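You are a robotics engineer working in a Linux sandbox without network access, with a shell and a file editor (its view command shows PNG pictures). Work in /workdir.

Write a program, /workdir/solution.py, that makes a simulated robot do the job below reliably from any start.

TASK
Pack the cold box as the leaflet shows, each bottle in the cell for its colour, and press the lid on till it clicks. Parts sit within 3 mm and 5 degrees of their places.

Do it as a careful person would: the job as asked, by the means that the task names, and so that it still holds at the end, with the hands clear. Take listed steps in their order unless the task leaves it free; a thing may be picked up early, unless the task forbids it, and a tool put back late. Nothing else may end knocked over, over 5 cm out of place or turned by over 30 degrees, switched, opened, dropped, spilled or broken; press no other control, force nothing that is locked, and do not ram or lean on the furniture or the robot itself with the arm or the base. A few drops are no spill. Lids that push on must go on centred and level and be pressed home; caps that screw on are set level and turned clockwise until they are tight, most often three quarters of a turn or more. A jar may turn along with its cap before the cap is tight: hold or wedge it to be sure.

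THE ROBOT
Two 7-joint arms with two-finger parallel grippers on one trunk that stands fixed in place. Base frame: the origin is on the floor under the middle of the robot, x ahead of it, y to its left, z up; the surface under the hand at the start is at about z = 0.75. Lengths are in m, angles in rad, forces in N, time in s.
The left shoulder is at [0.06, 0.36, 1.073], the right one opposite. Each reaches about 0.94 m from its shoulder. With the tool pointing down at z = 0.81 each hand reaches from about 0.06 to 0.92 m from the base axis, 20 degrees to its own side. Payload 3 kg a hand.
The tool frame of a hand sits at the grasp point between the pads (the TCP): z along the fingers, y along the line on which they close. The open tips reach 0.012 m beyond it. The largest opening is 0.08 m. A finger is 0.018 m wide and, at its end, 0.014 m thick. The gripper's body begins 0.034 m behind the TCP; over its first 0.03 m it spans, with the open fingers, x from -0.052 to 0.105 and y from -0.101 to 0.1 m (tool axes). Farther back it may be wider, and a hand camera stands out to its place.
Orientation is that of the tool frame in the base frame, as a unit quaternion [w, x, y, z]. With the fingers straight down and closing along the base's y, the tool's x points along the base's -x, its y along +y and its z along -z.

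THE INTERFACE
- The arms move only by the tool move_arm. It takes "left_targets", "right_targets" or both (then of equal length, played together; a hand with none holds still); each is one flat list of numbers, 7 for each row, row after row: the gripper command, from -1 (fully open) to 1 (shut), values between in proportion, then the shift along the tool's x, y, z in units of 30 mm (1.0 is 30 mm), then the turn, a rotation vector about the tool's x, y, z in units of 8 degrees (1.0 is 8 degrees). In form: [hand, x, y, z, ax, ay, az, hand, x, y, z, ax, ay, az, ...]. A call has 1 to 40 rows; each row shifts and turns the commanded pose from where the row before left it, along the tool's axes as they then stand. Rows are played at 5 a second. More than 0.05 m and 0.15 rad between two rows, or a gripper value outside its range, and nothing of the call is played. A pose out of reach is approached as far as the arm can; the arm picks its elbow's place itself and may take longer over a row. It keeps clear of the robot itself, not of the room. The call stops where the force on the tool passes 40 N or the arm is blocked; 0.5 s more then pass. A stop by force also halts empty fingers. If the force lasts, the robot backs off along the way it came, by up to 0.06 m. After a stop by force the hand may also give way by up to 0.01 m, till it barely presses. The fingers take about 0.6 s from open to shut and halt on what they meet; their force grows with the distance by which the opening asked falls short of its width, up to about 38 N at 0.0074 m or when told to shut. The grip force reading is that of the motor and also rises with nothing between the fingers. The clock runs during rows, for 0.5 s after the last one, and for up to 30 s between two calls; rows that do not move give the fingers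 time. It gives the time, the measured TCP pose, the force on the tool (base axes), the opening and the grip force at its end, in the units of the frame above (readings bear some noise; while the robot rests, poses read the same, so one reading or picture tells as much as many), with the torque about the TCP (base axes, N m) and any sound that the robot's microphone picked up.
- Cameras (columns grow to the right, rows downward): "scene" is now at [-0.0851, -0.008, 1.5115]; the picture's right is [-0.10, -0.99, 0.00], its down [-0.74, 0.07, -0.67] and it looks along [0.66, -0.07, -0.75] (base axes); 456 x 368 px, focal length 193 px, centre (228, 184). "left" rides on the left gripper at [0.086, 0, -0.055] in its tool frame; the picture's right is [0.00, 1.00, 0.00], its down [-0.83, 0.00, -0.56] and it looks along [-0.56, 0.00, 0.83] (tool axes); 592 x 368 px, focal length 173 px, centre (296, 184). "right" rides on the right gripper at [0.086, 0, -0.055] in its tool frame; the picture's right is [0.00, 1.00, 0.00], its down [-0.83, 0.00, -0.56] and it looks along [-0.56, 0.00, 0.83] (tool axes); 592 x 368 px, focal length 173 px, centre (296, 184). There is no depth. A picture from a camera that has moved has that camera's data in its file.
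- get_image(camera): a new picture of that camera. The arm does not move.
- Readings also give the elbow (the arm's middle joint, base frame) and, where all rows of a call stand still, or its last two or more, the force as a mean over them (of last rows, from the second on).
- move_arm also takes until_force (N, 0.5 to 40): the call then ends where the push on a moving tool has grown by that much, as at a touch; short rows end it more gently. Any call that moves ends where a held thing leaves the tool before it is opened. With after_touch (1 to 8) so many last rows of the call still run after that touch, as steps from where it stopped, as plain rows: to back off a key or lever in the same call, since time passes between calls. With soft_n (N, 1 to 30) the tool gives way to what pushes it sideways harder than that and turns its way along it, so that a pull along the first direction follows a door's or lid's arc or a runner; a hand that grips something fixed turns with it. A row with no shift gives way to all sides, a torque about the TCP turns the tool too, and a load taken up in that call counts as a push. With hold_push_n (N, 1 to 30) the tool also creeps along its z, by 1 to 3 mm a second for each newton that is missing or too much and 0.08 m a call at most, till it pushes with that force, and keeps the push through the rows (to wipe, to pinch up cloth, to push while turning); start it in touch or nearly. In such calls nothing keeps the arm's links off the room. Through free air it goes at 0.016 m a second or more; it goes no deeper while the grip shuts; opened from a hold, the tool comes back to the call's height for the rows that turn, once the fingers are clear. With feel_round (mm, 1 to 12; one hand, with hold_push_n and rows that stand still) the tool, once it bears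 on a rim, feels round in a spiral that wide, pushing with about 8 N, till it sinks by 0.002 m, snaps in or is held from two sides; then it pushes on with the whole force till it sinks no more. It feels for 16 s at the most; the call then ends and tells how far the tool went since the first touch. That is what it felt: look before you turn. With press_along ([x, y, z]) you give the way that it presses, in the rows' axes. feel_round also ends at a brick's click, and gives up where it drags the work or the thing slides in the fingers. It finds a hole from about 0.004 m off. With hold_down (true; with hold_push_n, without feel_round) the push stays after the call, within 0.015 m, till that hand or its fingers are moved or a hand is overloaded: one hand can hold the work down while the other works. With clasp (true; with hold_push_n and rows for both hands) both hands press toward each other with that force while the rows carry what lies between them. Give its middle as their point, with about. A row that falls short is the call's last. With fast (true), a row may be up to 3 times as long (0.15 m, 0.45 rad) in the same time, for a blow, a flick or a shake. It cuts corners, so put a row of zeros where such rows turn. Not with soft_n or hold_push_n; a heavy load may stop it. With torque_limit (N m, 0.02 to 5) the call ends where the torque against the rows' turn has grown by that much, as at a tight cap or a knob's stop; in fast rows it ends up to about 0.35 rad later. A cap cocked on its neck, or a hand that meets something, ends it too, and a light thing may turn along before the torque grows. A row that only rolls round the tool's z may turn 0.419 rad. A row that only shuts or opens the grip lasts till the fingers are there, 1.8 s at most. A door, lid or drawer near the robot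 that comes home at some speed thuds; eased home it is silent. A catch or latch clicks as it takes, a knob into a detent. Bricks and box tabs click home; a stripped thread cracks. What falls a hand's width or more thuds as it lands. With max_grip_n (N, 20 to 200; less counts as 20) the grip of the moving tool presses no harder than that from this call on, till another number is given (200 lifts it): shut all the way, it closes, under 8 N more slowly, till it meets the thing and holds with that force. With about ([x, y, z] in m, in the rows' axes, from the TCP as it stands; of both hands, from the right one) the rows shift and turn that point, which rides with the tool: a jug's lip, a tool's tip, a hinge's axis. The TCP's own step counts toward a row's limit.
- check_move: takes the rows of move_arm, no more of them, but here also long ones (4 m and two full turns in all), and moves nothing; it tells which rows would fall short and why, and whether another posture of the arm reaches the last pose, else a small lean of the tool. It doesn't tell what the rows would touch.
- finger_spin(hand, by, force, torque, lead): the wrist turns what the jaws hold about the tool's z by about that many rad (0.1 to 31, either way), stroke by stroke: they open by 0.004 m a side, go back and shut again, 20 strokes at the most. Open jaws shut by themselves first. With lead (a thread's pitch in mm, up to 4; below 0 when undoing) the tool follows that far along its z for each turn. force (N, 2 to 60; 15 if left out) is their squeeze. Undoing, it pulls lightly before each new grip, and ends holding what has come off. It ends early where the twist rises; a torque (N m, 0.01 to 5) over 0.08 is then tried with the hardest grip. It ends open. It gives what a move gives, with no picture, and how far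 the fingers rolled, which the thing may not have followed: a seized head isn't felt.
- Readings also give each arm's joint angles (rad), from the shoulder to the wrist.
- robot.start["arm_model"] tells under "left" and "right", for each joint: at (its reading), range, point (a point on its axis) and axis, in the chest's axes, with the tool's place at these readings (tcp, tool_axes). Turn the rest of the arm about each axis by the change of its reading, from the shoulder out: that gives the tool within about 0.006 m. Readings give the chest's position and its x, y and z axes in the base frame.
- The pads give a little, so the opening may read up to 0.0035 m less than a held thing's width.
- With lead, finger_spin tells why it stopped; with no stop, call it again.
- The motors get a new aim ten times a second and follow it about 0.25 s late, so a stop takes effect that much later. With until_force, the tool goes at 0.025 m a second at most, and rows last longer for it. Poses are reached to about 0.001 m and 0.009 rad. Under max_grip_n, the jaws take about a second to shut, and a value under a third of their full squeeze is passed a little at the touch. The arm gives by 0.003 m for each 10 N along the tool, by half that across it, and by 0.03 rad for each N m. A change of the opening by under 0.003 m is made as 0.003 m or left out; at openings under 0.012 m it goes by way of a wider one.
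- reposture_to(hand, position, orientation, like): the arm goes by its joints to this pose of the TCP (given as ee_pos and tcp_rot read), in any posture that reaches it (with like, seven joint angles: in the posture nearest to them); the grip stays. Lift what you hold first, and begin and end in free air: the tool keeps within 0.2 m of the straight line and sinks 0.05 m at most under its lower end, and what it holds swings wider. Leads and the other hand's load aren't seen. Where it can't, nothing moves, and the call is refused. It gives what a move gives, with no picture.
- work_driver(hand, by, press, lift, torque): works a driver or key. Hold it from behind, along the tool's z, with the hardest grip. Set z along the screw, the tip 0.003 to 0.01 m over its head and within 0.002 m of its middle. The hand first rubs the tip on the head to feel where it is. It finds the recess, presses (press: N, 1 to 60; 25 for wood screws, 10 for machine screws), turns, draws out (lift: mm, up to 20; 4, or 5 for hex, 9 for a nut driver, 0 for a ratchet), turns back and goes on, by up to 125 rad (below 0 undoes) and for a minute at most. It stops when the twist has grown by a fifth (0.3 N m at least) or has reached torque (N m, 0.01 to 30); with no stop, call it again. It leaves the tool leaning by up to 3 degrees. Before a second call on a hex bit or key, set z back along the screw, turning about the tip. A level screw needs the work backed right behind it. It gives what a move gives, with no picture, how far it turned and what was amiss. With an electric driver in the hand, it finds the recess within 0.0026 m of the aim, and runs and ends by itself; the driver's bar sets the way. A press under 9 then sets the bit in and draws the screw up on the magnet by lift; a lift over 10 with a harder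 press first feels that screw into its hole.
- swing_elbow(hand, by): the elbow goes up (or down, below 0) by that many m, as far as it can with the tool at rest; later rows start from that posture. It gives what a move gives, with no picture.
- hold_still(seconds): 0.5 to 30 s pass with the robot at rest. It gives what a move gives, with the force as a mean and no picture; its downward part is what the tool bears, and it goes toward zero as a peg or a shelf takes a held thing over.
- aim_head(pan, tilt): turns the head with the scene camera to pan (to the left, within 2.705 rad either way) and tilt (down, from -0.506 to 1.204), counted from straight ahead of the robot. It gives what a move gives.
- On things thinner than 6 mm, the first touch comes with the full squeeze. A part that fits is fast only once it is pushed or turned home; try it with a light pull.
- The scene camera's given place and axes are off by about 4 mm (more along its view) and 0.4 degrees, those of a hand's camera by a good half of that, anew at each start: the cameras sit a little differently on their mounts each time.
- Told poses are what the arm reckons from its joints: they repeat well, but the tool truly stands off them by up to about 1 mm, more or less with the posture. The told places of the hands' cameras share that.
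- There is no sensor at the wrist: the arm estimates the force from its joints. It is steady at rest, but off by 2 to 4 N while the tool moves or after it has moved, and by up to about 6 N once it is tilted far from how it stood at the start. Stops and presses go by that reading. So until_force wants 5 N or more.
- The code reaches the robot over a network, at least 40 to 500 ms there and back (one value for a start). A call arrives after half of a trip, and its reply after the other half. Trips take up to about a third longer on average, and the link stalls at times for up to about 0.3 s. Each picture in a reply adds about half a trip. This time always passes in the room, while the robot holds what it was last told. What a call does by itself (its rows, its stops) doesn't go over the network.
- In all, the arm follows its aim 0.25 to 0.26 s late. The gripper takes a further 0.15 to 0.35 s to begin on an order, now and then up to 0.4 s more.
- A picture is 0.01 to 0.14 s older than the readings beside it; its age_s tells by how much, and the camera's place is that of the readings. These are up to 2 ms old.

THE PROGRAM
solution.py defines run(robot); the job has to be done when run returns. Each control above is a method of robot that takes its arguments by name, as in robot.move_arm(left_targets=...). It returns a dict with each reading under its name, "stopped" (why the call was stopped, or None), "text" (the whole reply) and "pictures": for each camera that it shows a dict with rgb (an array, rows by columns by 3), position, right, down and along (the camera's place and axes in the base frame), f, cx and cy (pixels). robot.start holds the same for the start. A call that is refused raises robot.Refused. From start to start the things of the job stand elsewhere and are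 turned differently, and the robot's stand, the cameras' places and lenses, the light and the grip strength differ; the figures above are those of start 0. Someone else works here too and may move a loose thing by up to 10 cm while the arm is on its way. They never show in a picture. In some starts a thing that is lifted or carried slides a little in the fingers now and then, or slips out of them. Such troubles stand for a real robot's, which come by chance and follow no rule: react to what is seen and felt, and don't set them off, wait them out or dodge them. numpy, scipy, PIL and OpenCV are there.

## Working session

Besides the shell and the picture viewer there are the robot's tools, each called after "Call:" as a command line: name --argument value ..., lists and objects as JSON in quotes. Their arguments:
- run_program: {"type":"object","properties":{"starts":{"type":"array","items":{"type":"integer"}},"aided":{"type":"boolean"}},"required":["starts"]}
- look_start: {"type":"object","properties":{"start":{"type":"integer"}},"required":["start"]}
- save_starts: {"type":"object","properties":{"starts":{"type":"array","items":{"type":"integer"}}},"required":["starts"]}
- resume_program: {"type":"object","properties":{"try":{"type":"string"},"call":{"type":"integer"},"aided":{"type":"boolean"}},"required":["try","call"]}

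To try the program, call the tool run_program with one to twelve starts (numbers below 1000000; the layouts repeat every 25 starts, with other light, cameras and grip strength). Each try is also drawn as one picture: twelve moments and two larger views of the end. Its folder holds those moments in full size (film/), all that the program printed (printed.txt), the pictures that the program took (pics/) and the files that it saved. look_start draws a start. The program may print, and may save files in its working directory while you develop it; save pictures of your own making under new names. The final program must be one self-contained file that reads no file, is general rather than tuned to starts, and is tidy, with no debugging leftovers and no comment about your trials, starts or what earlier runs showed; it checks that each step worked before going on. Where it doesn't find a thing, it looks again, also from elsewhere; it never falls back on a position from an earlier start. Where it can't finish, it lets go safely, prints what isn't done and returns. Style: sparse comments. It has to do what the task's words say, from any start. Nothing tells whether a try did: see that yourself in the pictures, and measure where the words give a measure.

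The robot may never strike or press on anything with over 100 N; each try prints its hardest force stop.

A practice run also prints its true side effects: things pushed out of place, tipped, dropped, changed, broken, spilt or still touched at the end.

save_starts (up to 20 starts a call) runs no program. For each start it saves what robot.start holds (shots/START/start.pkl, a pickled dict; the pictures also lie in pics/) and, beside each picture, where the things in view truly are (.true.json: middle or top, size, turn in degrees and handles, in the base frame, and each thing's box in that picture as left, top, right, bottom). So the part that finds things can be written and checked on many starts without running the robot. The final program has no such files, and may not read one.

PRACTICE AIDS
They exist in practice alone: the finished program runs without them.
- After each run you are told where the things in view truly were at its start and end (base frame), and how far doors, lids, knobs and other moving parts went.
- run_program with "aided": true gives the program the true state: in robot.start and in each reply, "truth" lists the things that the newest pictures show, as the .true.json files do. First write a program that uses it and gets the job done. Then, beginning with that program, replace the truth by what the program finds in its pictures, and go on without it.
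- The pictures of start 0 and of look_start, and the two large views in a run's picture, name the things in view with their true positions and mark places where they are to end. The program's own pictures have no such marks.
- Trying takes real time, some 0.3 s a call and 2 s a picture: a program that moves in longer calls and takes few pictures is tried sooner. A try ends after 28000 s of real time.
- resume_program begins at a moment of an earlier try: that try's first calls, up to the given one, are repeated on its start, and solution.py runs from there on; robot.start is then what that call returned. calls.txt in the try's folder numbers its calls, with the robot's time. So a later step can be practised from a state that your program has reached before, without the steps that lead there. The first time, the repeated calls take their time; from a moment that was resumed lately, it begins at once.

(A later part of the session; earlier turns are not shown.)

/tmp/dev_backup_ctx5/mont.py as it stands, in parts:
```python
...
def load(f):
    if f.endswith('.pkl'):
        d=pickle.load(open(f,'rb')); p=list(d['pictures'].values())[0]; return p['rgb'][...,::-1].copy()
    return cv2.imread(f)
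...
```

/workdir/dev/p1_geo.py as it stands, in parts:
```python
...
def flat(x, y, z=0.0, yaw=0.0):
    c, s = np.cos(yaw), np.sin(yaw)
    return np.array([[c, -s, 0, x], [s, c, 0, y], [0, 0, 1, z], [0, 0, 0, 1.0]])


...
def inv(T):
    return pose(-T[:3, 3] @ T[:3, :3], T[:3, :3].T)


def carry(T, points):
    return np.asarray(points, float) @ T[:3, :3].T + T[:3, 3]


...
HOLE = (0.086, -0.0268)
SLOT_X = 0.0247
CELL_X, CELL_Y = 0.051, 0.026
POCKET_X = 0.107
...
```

```bash
cd /workdir/dev; cat > t51.py <<'E'
"""true final offsets of packed parts in aided runs"""
from lab import *
cells={'bottle':[(c*CELL_X,r*CELL_Y) for r in(1,-1) for c in(-1,0,1)],'ice pack':[(-POCKET_X,0),(POCKET_X,0)],'short':[(-SLOT_X,0),(SLOT_X,0)],'long':[(0,0)],'logger':[HOLE]}
A={k:[] for k in cells}
for d in sorted(sum([glob.glob('/workdir/runs/'+g) for g in sys.argv[1:]],[])):
    last={}; B=None; first=True
    for f in sorted(glob.glob(d+'/v*.pkl')):
        T=pickle.load(open(f,'rb'))['truth'] or []
        T=T['things'] if isinstance(T,dict) else T
        b=[t for t in T if t['name']=='cold box']
        if b: B=flat(*b[0]['centre'][:2],.759,np.radians(b[0]['yaw'])); bb=b[0]
        if B is None: continue
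        for t in T:
            for k,C in cells.items():
                if k in t['name'] and t['foot_top_z'][0]<.779:
                    p=carry(inv(B),t['centre'])[:2]; j=np.argmin(np.linalg.norm(np.array(C)-p,axis=1)); e=p-C[j]
                    if np.linalg.norm(e)<.012: last[k,j]=(e*1e3,t['tilt'])
    if not last: continue
    print(d[-11:],' '.join('%4.1f,%4.1f|'%tuple(last['bottle',j][0]) if ('bottle',j) in last else '         |' for j in range(6)), bb['centre'],bb['yaw'])
    for (k,j),(e,t) in last.items(): A[k].append((*e,t,j))
for k,a in A.items():
    a=np.array(a); r=np.hypot(a[:,0],a[:,1])
    print(k,len(a),'mean',a[:,:2].mean(0).round(2),'sd',a[:,:2].std(0).round(2),'r pct',np.percentile(r,[50,90,99,100]).round(1),'tilt max',a[:,2].max())
a=np.array(A['bottle'])
for j in range(6): print(j,a[a[:,3]==j][:,:2].mean(0).round(2),a[a[:,3]==j][:,:2].std(0).round(2))
E
python t51.py '025_*' '033_*' '036_*'
```

```text
025_start26 -1.0, 2.0| -1.0, 1.0| -0.0, 2.0| -1.0, 1.0| -1.0, 1.0| -2.0, 1.0| [0.545, 0.451, 0.801] -90.0
025_start27          |          |          |          |          |          | [0.81, 0.038, 0.801] -135.0
025_start28          |          |          |          |          |          | [0.738, 0.039, 0.801] -135.0
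025_start29 -0.0, 2.0| -1.0, 2.0|  1.0, 2.0| -0.0, 1.0| -1.0, 1.0| -1.0, 3.0| [0.495, 0.499, 0.801] -90.0
025_start30 -1.3, 2.3| -0.7, 1.6| -0.8, 3.0| -0.6, 2.7| -2.1, 2.7| -0.8, 2.7| [0.74, 0.11, 0.801] -135.0
025_start31  0.1, 0.9| -1.4,-0.5| -0.8, 1.6|  0.1, 2.0| -0.7, 1.3| -0.1, 0.5| [0.775, -0.067, 0.801] -135.0
025_start32 -1.3, 2.3| -2.1, 1.6| -1.5, 2.3|  0.1,-3.7|          |          | [0.739, -0.032, 0.801] -135.0
025_start33          |          |          |          |          |          | [0.739, 0.04, 0.801] -135.0
025_start35 -0.0, 1.0|  1.0, 1.0| -1.0, 2.0|  1.0,-0.0| -1.0, 2.0| -1.0, 2.0| [0.646, 0.151, 0.801] -90.0
025_start36          |          |          |          |          |          | [0.773, 0.004, 0.801] -135.0
025_start38 -1.1, 0.7| -1.2, 0.1| -1.3, 1.0| -0.9, 2.5| -1.7, 1.2| -1.1, 2.8| [0.775, -0.067, 0.801] -136.0
025_start39  0.1, 0.9| -1.4, 0.9| -2.2, 3.0|  0.1, 0.5| -1.4, 2.0| -1.5, 2.0| [0.775, -0.067, 0.801] -135.0
033_start25 -0.6, 0.2| -2.1, 1.6| -2.2, 1.6| -0.6, 1.3|  0.0, 0.5| -1.5, 2.0| [0.74, 0.039, 0.801] -135.0
033_start27  0.1,-0.5| -0.7, 0.2| -1.5, 0.9|  0.1,-0.9|  0.0, 0.5| -0.8, 1.3| [0.809, 0.038, 0.801] -135.0
033_start28 -0.6, 3.0| -1.4, 2.3| -0.1, 2.3| -1.3, 2.0| -1.4, 2.0| -1.5, 3.4| [0.74, 0.039, 0.801] -135.0
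033_start29  1.0,-0.0|  0.0, 1.0| -0.0,-1.0| -0.0,-0.0|  1.0,-0.0| -1.0, 3.0| [0.496, 0.5, 0.801] -90.0
033_start32 -1.3, 2.3| -0.7, 1.6| -0.8, 1.6|  0.8,-3.0| -0.7, 1.3| -0.1, 2.0| [0.739, -0.033, 0.801] -135.0
033_start33  0.1, 0.9| -1.4, 0.9| -0.8, 0.2|  0.8, 1.3| -0.0, 2.0| -0.8, 2.7| [0.739, 0.038, 0.801] -135.0
033_start34 -0.6, 0.2| -0.7, 1.6| -1.5, 3.7| -1.3, 2.0| -1.4, 2.0| -2.9, 2.0| [0.739, 0.038, 0.801] -135.0
033_start35 -0.0, 1.0|  0.0, 0.0| -1.0, 2.0| -0.0,-0.0| -1.0, 2.0|  0.0, 2.0| [0.646, 0.151, 0.801] -90.0
033_start36  0.8,-1.3|  0.0, 0.9| -2.2, 1.6|  0.1, 0.5| -1.4, 0.5| -0.1, 0.5| [0.776, 0.004, 0.801] -135.0
033_start37 -0.6, 0.2| -1.4, 0.9| -1.5, 0.9| -0.6,-0.2| -1.4, 0.5| -1.5, 2.0| [0.738, 0.109, 0.801] -135.0
033_start38 -0.6, 1.6| -1.4, 0.9| -0.1, 0.9| -2.7,-0.9| -0.7, 2.7| -0.1, 2.0| [0.776, -0.067, 0.801] -135.0
033_start39 -0.6, 3.0| -1.4, 2.3| -1.5, 2.3|  0.1, 2.0|  0.0, 2.0| -0.1, 2.0| [0.776, -0.067, 0.801] -135.0
036_start50  1.5,-0.5|  0.0, 0.9| -1.5, 0.9|          |          |          | [0.739, 0.04, 0.801] -135.0
036_start51  0.0, 1.0| -1.0, 2.0| -6.0, 3.0|          |          |          | [0.544, 0.449, 0.801] -90.0
036_start52  0.1,-0.5| -0.7, 1.6| -0.8, 0.2|  0.8,-1.6| -0.7, 1.3|          | [0.81, 0.04, 0.801] -135.0
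036_start54 -2.0,-2.0|          |          |          |          |          | [0.494, 0.501, 0.801] -90.0
036_start55 -1.3, 0.9| -1.4, 2.3| -1.5, 2.3|  0.1, 0.5| -1.4, 2.0|  0.6, 1.3| [0.74, 0.11, 0.801] -135.0
036_start56 -0.6, 0.2| -0.7, 1.6| -0.8, 1.6|  0.1, 0.5| -0.7, 2.7| -0.8, 1.3| [0.775, -0.068, 0.801] -135.0
036_start57 -1.3, 0.9| -5.7,-3.4|          |          |          |          | [0.739, -0.03, 0.799] -135.0
036_start60  1.0, 1.0|  1.0,-1.0| -2.0, 2.0| -1.0,-1.0| -4.0, 3.0|  0.0,-1.0| [0.646, 0.149, 0.801] -90.0
036_start61  0.1, 0.9|  0.7, 0.2| -0.8, 1.6|  0.1, 2.0| -0.7, 1.3|  0.6, 2.7| [0.774, 0.003, 0.801] -135.0
036_start62  0.1, 0.9| -0.7, 0.2| -0.1, 0.9|  0.8, 1.3| -1.4, 0.5| -0.1, 2.0| [0.739, 0.108, 0.801] -135.0
bottle 162 mean [-0.73  1.18] sd [1.04 1.23] r pct [1.7 2.9 5.6 6.7] tilt max 0.0
ice pack 62 mean [0.08 0.15] sd [0.54 0.77] r pct [0.7 1.5 2.1 2.1] tilt max 180.0
short 64 mean [ 0.2  -0.03] sd [0.66 0.64] r pct [0.7 1.5 1.8 2. ] tilt max 1.0
long 34 mean [0.19 0.05] sd [0.99 0.47] r pct [0.  1.  3.9 4.2] tilt max 16.0
logger 30 mean [-0.07  0.04] sd [0.49 0.63] r pct [0.8 1.2 1.5 1.6] tilt max 3.0
0 [-0.34  0.83] [0.8  1.15]
1 [-0.95  0.89] [1.19 1.15]
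2 [-1.19  1.64] [1.2  0.98]
3 [-0.2   0.45] [0.82 1.55]
4 [-1.    1.51] [0.9  0.79]
5 [-0.73  1.86] [0.82 0.94]
```

```bash
cd /workdir/dev; python - <<'E'
import json,pickle,glob
j=json.load(open('/workdir/shots/0/pics/000_scene.true.json'))
print({k:(v if k!='things' else len(v)) for k,v in j.items()})
for t in j['things'][:9]: print(t)
for run in ('033_start34','033_start28'):
  prev=None
  for f in sorted(glob.glob('/workdir/runs/%s/v*.pkl'%run)):
    T=pickle.load(open(f,'rb'))['truth'] or []
    T=T['things'] if isinstance(T,dict) else T
    s=[(t['centre'],t['yaw']) for t in T if t['name'] in('cold box',)]
    if s and s!=prev: print(f[-8:-4],s,end='; '); prev=s
  print()
E
sed -n 1,150p p3_see.py
```

```text
{'time_s': 0.0, 'things': 16}
{'name': 'long divider', 'centre': [0.672, 0.148, 0.787], 'size': [0.166, 0.003, 0.056], 'yaw': -135.0, 'tilt': 0, 'foot_top_z': [0.759, 0.815], 'box': [175, 161, 198, 182]}
{'name': 'short divider', 'centre': [0.679, 0.233, 0.787], 'size': [0.099, 0.003, 0.056], 'yaw': -135.0, 'tilt': 0, 'foot_top_z': [0.759, 0.815], 'box': [163, 164, 177, 180]}
{'name': 'short divider', 'centre': [0.587, 0.142, 0.787], 'size': [0.099, 0.003, 0.056], 'yaw': -135.0, 'tilt': 0, 'foot_top_z': [0.759, 0.815], 'box': [179, 175, 194, 191]}
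{'name': 'ice pack', 'centre': [0.469, -0.023, 0.802], 'size': [0.02, 0.098, 0.086], 'yaw': -135.0, 'tilt': 0, 'foot_top_z': [0.759, 0.845], 'box': [212, 185, 229, 210]}
{'name': 'ice pack', 'centre': [0.412, -0.08, 0.802], 'size': [0.02, 0.098, 0.086], 'yaw': -135.0, 'tilt': 0, 'foot_top_z': [0.759, 0.845], 'box': [226, 193, 242, 219]}
{'name': 'pink yoghurt bottle', 'centre': [0.531, -0.285, 0.805], 'size': [0.043, 0.043, 0.092], 'yaw': 46.0, 'tilt': 0, 'foot_top_z': [0.759, 0.851], 'box': [267, 174, 277, 191]}
{'name': 'yellow yoghurt bottle', 'centre': [0.392, -0.272, 0.771], 'size': [0.043, 0.043, 0.092], 'yaw': -47.0, 'tilt': 90, 'foot_top_z': [0.742, 0.8], 'box': [265, 201, 287, 218]}
{'name': 'green yoghurt bottle', 'centre': [0.621, -0.109, 0.805], 'size': [0.043, 0.043, 0.092], 'yaw': -3.0, 'tilt': 0, 'foot_top_z': [0.759, 0.851], 'box': [231, 164, 239, 181]}
{'name': 'yellow yoghurt bottle', 'centre': [0.62, -0.269, 0.796], 'size': [0.043, 0.043, 0.092], 'yaw': -132.0, 'tilt': 43, 'foot_top_z': [0.746, 0.847], 'box': [258, 162, 272, 180]}
v000 [([0.739, 0.039, 0.801], -135.0)]; v025 [([0.738, 0.039, 0.801], -135.0)]; v031 [([0.738, 0.04, 0.801], -135.0)]; v037 [([0.739, 0.039, 0.801], -135.0)]; v042 [([0.74, 0.039, 0.801], -135.0)]; v102 [([0.739, 0.038, 0.801], -135.0)]; 
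v000 [([0.739, 0.039, 0.801], -135.0)]; v029 [([0.739, 0.04, 0.801], -135.0)]; v040 [([0.74, 0.04, 0.801], -135.0)]; v044 [([0.74, 0.039, 0.801], -135.0)]; 
# ---------------------------------------------------------------- pictures

class Camera:
    """What has been learnt of a camera: how it sits on its mount, and its colour cast."""

    def __init__(self, name):
        self.name = name
        self.mount = np.eye(4)
        self.gains = np.ones(3, np.float32)
        self.known = False


MOUNT_SPREAD = [0.002, 0.002, 0.0045, 0.004, 0.004, 0.004]


def ramp(value, low, high):
    return np.clip((value - low) / (high - low), 0, 1)


# Middle and half-width of the hue, and the least saturation.
HUES = {'pink': (338, 17, 0.36), 'green': (122, 26, 0.36), 'yellow': (46, 11, 0.66), 'blue': (208, 16, 0.50),
        'orange': (17, 10, 0.68), 'wood': (35, 13, 0.28)}
FLAVOURS = ('pink', 'green', 'yellow')
GLARE = 40  # how much brighter than it reads an overexposed colour channel is taken to be


class View:
    def __init__(self, picture, camera, opening=None):
        axes = np.array([picture['right'], picture['down'], picture['along']], float).T
        self.told = pose(picture['position'], Rotation.from_matrix(axes).as_matrix())
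        self.camera, self.opening = camera, opening
        self.f, self.centre = picture['f'], np.array([picture['cx'], picture['cy']])
        self.rgb = cv2.GaussianBlur(np.asarray(picture['rgb'])[..., :3].astype(np.float32), (0, 0), 0.5)
        self.size = np.array(self.rgb.shape[1::-1])
        self.tool = None if opening is None else self.told @ inv(EYE)
        self.usable = np.ones(self.rgb.shape[:2], np.float32)
        if opening is not None:
            self.usable[int(self.centre[1] + 0.76 * self.f):] = 0
            for side in (1, -1):
                for part in (FINGER[:, 2] > -0.01, FINGER[:, 2] < 0):
                    points = np.vstack([FINGER[part], FINGER[part] - (0, 0, 0.008)]) + (0, opening / 2, 0)
                    pixels = self.pixels(carry(inv(EYE), points * (1, side, 1)))
                    cv2.fillConvexPoly(self.usable, cv2.convexHull(pixels.round().astype(np.int32)), 0)
            self.usable = cv2.erode(self.usable, np.ones((13, 13)))
        self.usable[:3] = self.usable[-3:] = self.usable[:, :3] = self.usable[:, -3:] = 0

    @property
    def eye(self):
        return self.told @ self.camera.mount

    def pixels(self, local):
        ahead = local[..., 2:] > 0.02
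        return np.where(ahead, self.centre + self.f * local[..., :2] / np.maximum(local[..., 2:], 0.02), -99.0)

    def project(self, points):
        return self.pixels(carry(inv(self.eye), points))

    @staticmethod
    def sample(image, pixels, method=cv2.INTER_LINEAR):
        spots = (pixels.reshape(-1, 2) - 0.5).astype(np.float32)
        count = len(spots)
        spots = np.vstack([spots, np.zeros((-count % 512 + 512, 2), np.float32)]).reshape(-1, 512, 2)
        values = cv2.remap(image, spots, None, method).reshape(-1, *image.shape[2:])
        return values[:count].reshape(pixels.shape[:-1] + image.shape[2:])

    def colours(self, pale=1.0):
        """For each colour a picture that runs from 0 to 1 where that colour shows."""
        clipped = ramp(self.rgb, 244, 254)
        balanced = (self.rgb + GLARE * clipped) * self.camera.gains / 255
        hue, saturation, value = cv2.split(cv2.cvtColor(balanced, cv2.COLOR_RGB2HSV))
        lit = ramp(value, 0.05, 0.12) * self.usable
        maps = {name: lit * ramp(saturation / pale, least - 0.08, least + 0.04)
                * ramp(np.abs((hue - middle + 180) % 360 - 180), width + 3, width - 3)
                for name, (middle, width, least) in HUES.items()}
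        _, green, blue = cv2.split(balanced)
        glaring_yellow = lit * clipped[..., 0] * ramp(green, 0.8, 0.9) * ramp(blue / (green + 1e-6), 0.62, 0.52)
        maps['yellow'] = np.maximum(maps['yellow'], glaring_yellow)
        maps['wood'] *= 1 - maps['yellow']
        maps['white'] = self.usable * ramp(saturation, 0.3, 0.2) * ramp(value, 0.25, 0.4)
        return maps

    def slopes(self, pixels, normals, reach, greys=1.0):
        """How fast the picture changes along each normal, in half pixels to just beyond reach; and the peaks."""
        steps = np.arange(-reach - 1.5, reach + 1.51, 0.5)
        across = pixels[:, None] + steps[:, None] * normals[:, None]
        along = normals[:, None, ::-1] * (1, -1)
        profile = sum(self.sample(self.rgb, across + k * along, cv2.INTER_CUBIC) for k in (-1.3, 0, 1.3)) / 3
        profile = (2 - greys) * (profile - (1 - greys) * profile.mean(2, keepdims=True))
        slope = np.linalg.norm(profile[:, 2:] - profile[:, :-2], axis=2)
        return slope, (slope[:, 1:-1] >= slope[:, :-2]) & (slope[:, 1:-1] > slope[:, 2:])

    def find_edges(self, pixels, normals, reach, greys=1.0):
        """The offset along each normal to the likeliest edge within reach, and that edge's strength."""
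        slope, peak = self.slopes(pixels, normals, reach, greys)
        steps = np.arange(-reach - 0.5, reach + 0.51, 0.5)
        merit = peak * np.sqrt(slope[:, 1:-1]) * np.exp(-0.5 * (steps / (0.7 * reach)) ** 2)
        row, best = np.arange(len(pixels)), merit.argmax(1)
        a, b, c = slope[row, best], slope[row, best + 1], slope[row, best + 2]
        return steps[best] + 0.25 * (a - c) / np.minimum(a - 2 * b + c, -1e-6), b * (merit.max(1) > 0)


def visible_edges(view, eye, shape, at, others):
    """Points on the shape's edges that the view shows, with their pixels and normals."""
    local = inv(eye) @ at
    seen_from = inv(local)[:3, 3]
    lines = shape.edges(seen_from)
    span = np.linalg.norm(lines[:, 1] - lines[:, 0], axis=1)
    spacing = max(0.002, 3 * np.linalg.norm(seen_from - shape.middle) / view.f)
    counts = np.maximum(np.where(span > 0.008, shape.fewest, 1), span / spacing).astype(int)
    lines = np.repeat(lines, counts, axis=0)
    share = np.concatenate([(np.arange(n) + 0.5) / n for n in counts] + [np.zeros(0)])[:, None]
    points = lines[:, 0] + share * (lines[:, 1] - lines[:, 0])
    pixels = view.pixels(carry(local, points))
    along = view.pixels(carry(local, points + 1e-4 * unit(lines[:, 1] - lines[:, 0]))) - pixels
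    keep = (view.sample(view.usable, pixels) > 0.99) & (np.linalg.norm(along, axis=1) > 1e-3)
    keep[keep] = ~hidden(seen_from, points[keep], shape.solids, -shape.shrink)
    for other in others:
        if keep.any():
            grown = -0.001 if other.kind in ('board', 'leaflet') else 0.0012
            keep[keep] = ~hidden(eye[:3, 3], carry(at, points[keep]), other.solids(), grown)
    return points[keep], pixels[keep], unit(along[keep])[:, ::-1] * (1, -1)


def worth(strength):
    return 0.6 * ramp(strength, 2.5, 7) + 0.4 * ramp(strength, 7, 25)


def best_shift(edges, effects):
    """A search over the unknowns, counted in their spreads, for the values that put most points on edges.

    Each row of edges marks the edges along one point's normal; effects tell how the unknowns move it.
    """
    random = np.random.default_rng(0)
    _, sizes, ways = np.linalg.svd(effects / np.sqrt(len(effects)), full_matrices=False)
    ways, sizes = ways[sizes > 0.15], sizes[sizes > 0.15]
    moves = (2 * ways @ effects.T).astype(np.float32)
    rows, last = np.arange(len(edges)) * edges.shape[1], edges.shape[1] - 1
    trials = random.normal(size=(3000, len(ways))) * random.uniform(0.3, 1.3, (3000, 1))
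    for blur, kept in ((1.5, 40), (1.2, 24), (1.0, 12), (0.8, 6), (0.7, 3), (0.6, 1)):
        table = np.zeros_like(edges)
        for k in range(-int(5 * blur), int(5 * blur) + 1):
            np.maximum(table, np.roll(edges, k, 1) * np.exp(-0.5 * (k / 2 / blur) ** 2), out=table)
        table[:, [0, -1]] = 0
        spots = np.clip(trials.astype(np.float32) @ moves + last / 2 + 0.5, 0, last).astype(int)
        scores = table.ravel()[rows + spots].sum(1) - 0.7 * (trials ** 2).sum(1)
        best = trials[np.argsort(-scores)[:kept]]
        steps = random.normal(size=(1200 // kept, *best.shape)) * np.minimum(0.5, 0.5 * blur / sizes)
        trials = np.vstack([best, *(best + steps)])
    return best[0] @ ways
```

View /workdir/start0/pics/000_scene.png

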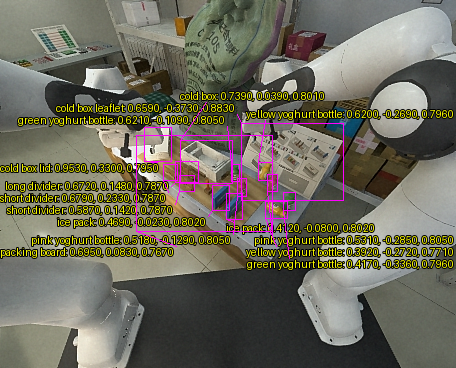

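```bash
cd /workdir/dev; wc -l p[0-9]_*.py; cat build.sh; cat t51.py; ls /workdir; ls /workdir/keep
```

```text
   351 p1_geo.py
   237 p2_arm.py
   281 p3_see.py
   271 p4_move.py
   310 p5_find.py
   228 p6_bench.py
   331 p7_hand.py
   249 p8_job.py
  2258 total
#!/bin/bash
# build.sh [extra files]: development build; build.sh final: tidy build
cd /workdir/dev
if [ "$1" = final ]; then cat p[0-9]_*.py | grep -v '#DEV$' | sed -e :a -e '/^\n*$/{$d;N;ba' -e '}' > ../solution.py; else cat p[0-9]_*.py devhead.py "$@" > ../solution.py; fi
python -m py_compile ../solution.py && rm -rf ../__pycache__; wc -l ../solution.py
"""true final offsets of packed parts in aided runs"""
from lab import *
cells={'bottle':[(c*CELL_X,r*CELL_Y) for r in(1,-1) for c in(-1,0,1)],'ice pack':[(-POCKET_X,0),(POCKET_X,0)],'short':[(-SLOT_X,0),(SLOT_X,0)],'long':[(0,0)],'logger':[HOLE]}
A={k:[] for k in cells}
for d in sorted(sum([glob.glob('/workdir/runs/'+g) for g in sys.argv[1:]],[])):
    last={}; B=None; first=True
    for f in sorted(glob.glob(d+'/v*.pkl')):
        T=pickle.load(open(f,'rb'))['truth'] or []
        T=T['things'] if isinstance(T,dict) else T
        b=[t for t in T if t['name']=='cold box']
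        if b: B=flat(*b[0]['centre'][:2],.759,np.radians(b[0]['yaw'])); bb=b[0]
        if B is None: continue
        for t in T:
            for k,C in cells.items():
                if k in t['name'] and t['foot_top_z'][0]<.779:
                    p=carry(inv(B),t['centre'])[:2]; j=np.argmin(np.linalg.norm(np.array(C)-p,axis=1)); e=p-C[j]
                    if np.linalg.norm(e)<.012: last[k,j]=(e*1e3,t['tilt'])
    if not last: continue
    print(d[-11:],' '.join('%4.1f,%4.1f|'%tuple(last['bottle',j][0]) if ('bottle',j) in last else '         |' for j in range(6)), bb['centre'],bb['yaw'])
    for (k,j),(e,t) in last.items(): A[k].append((*e,t,j))
for k,a in A.items():
    a=np.array(a); r=np.hypot(a[:,0],a[:,1])
    print(k,len(a),'mean',a[:,:2].mean(0).round(2),'sd',a[:,:2].std(0).round(2),'r pct',np.percentile(r,[50,90,99,100]).round(1),'tilt max',a[:,2].max())
a=np.array(A['bottle'])
for j in range(6): print(j,a[a[:,3]==j][:,:2].mean(0).round(2),a[a[:,3]==j][:,:2].std(0).round(2))
dev
keep
pics
runs
shots
solution.py
start0
up.py
v
v051
v056
```

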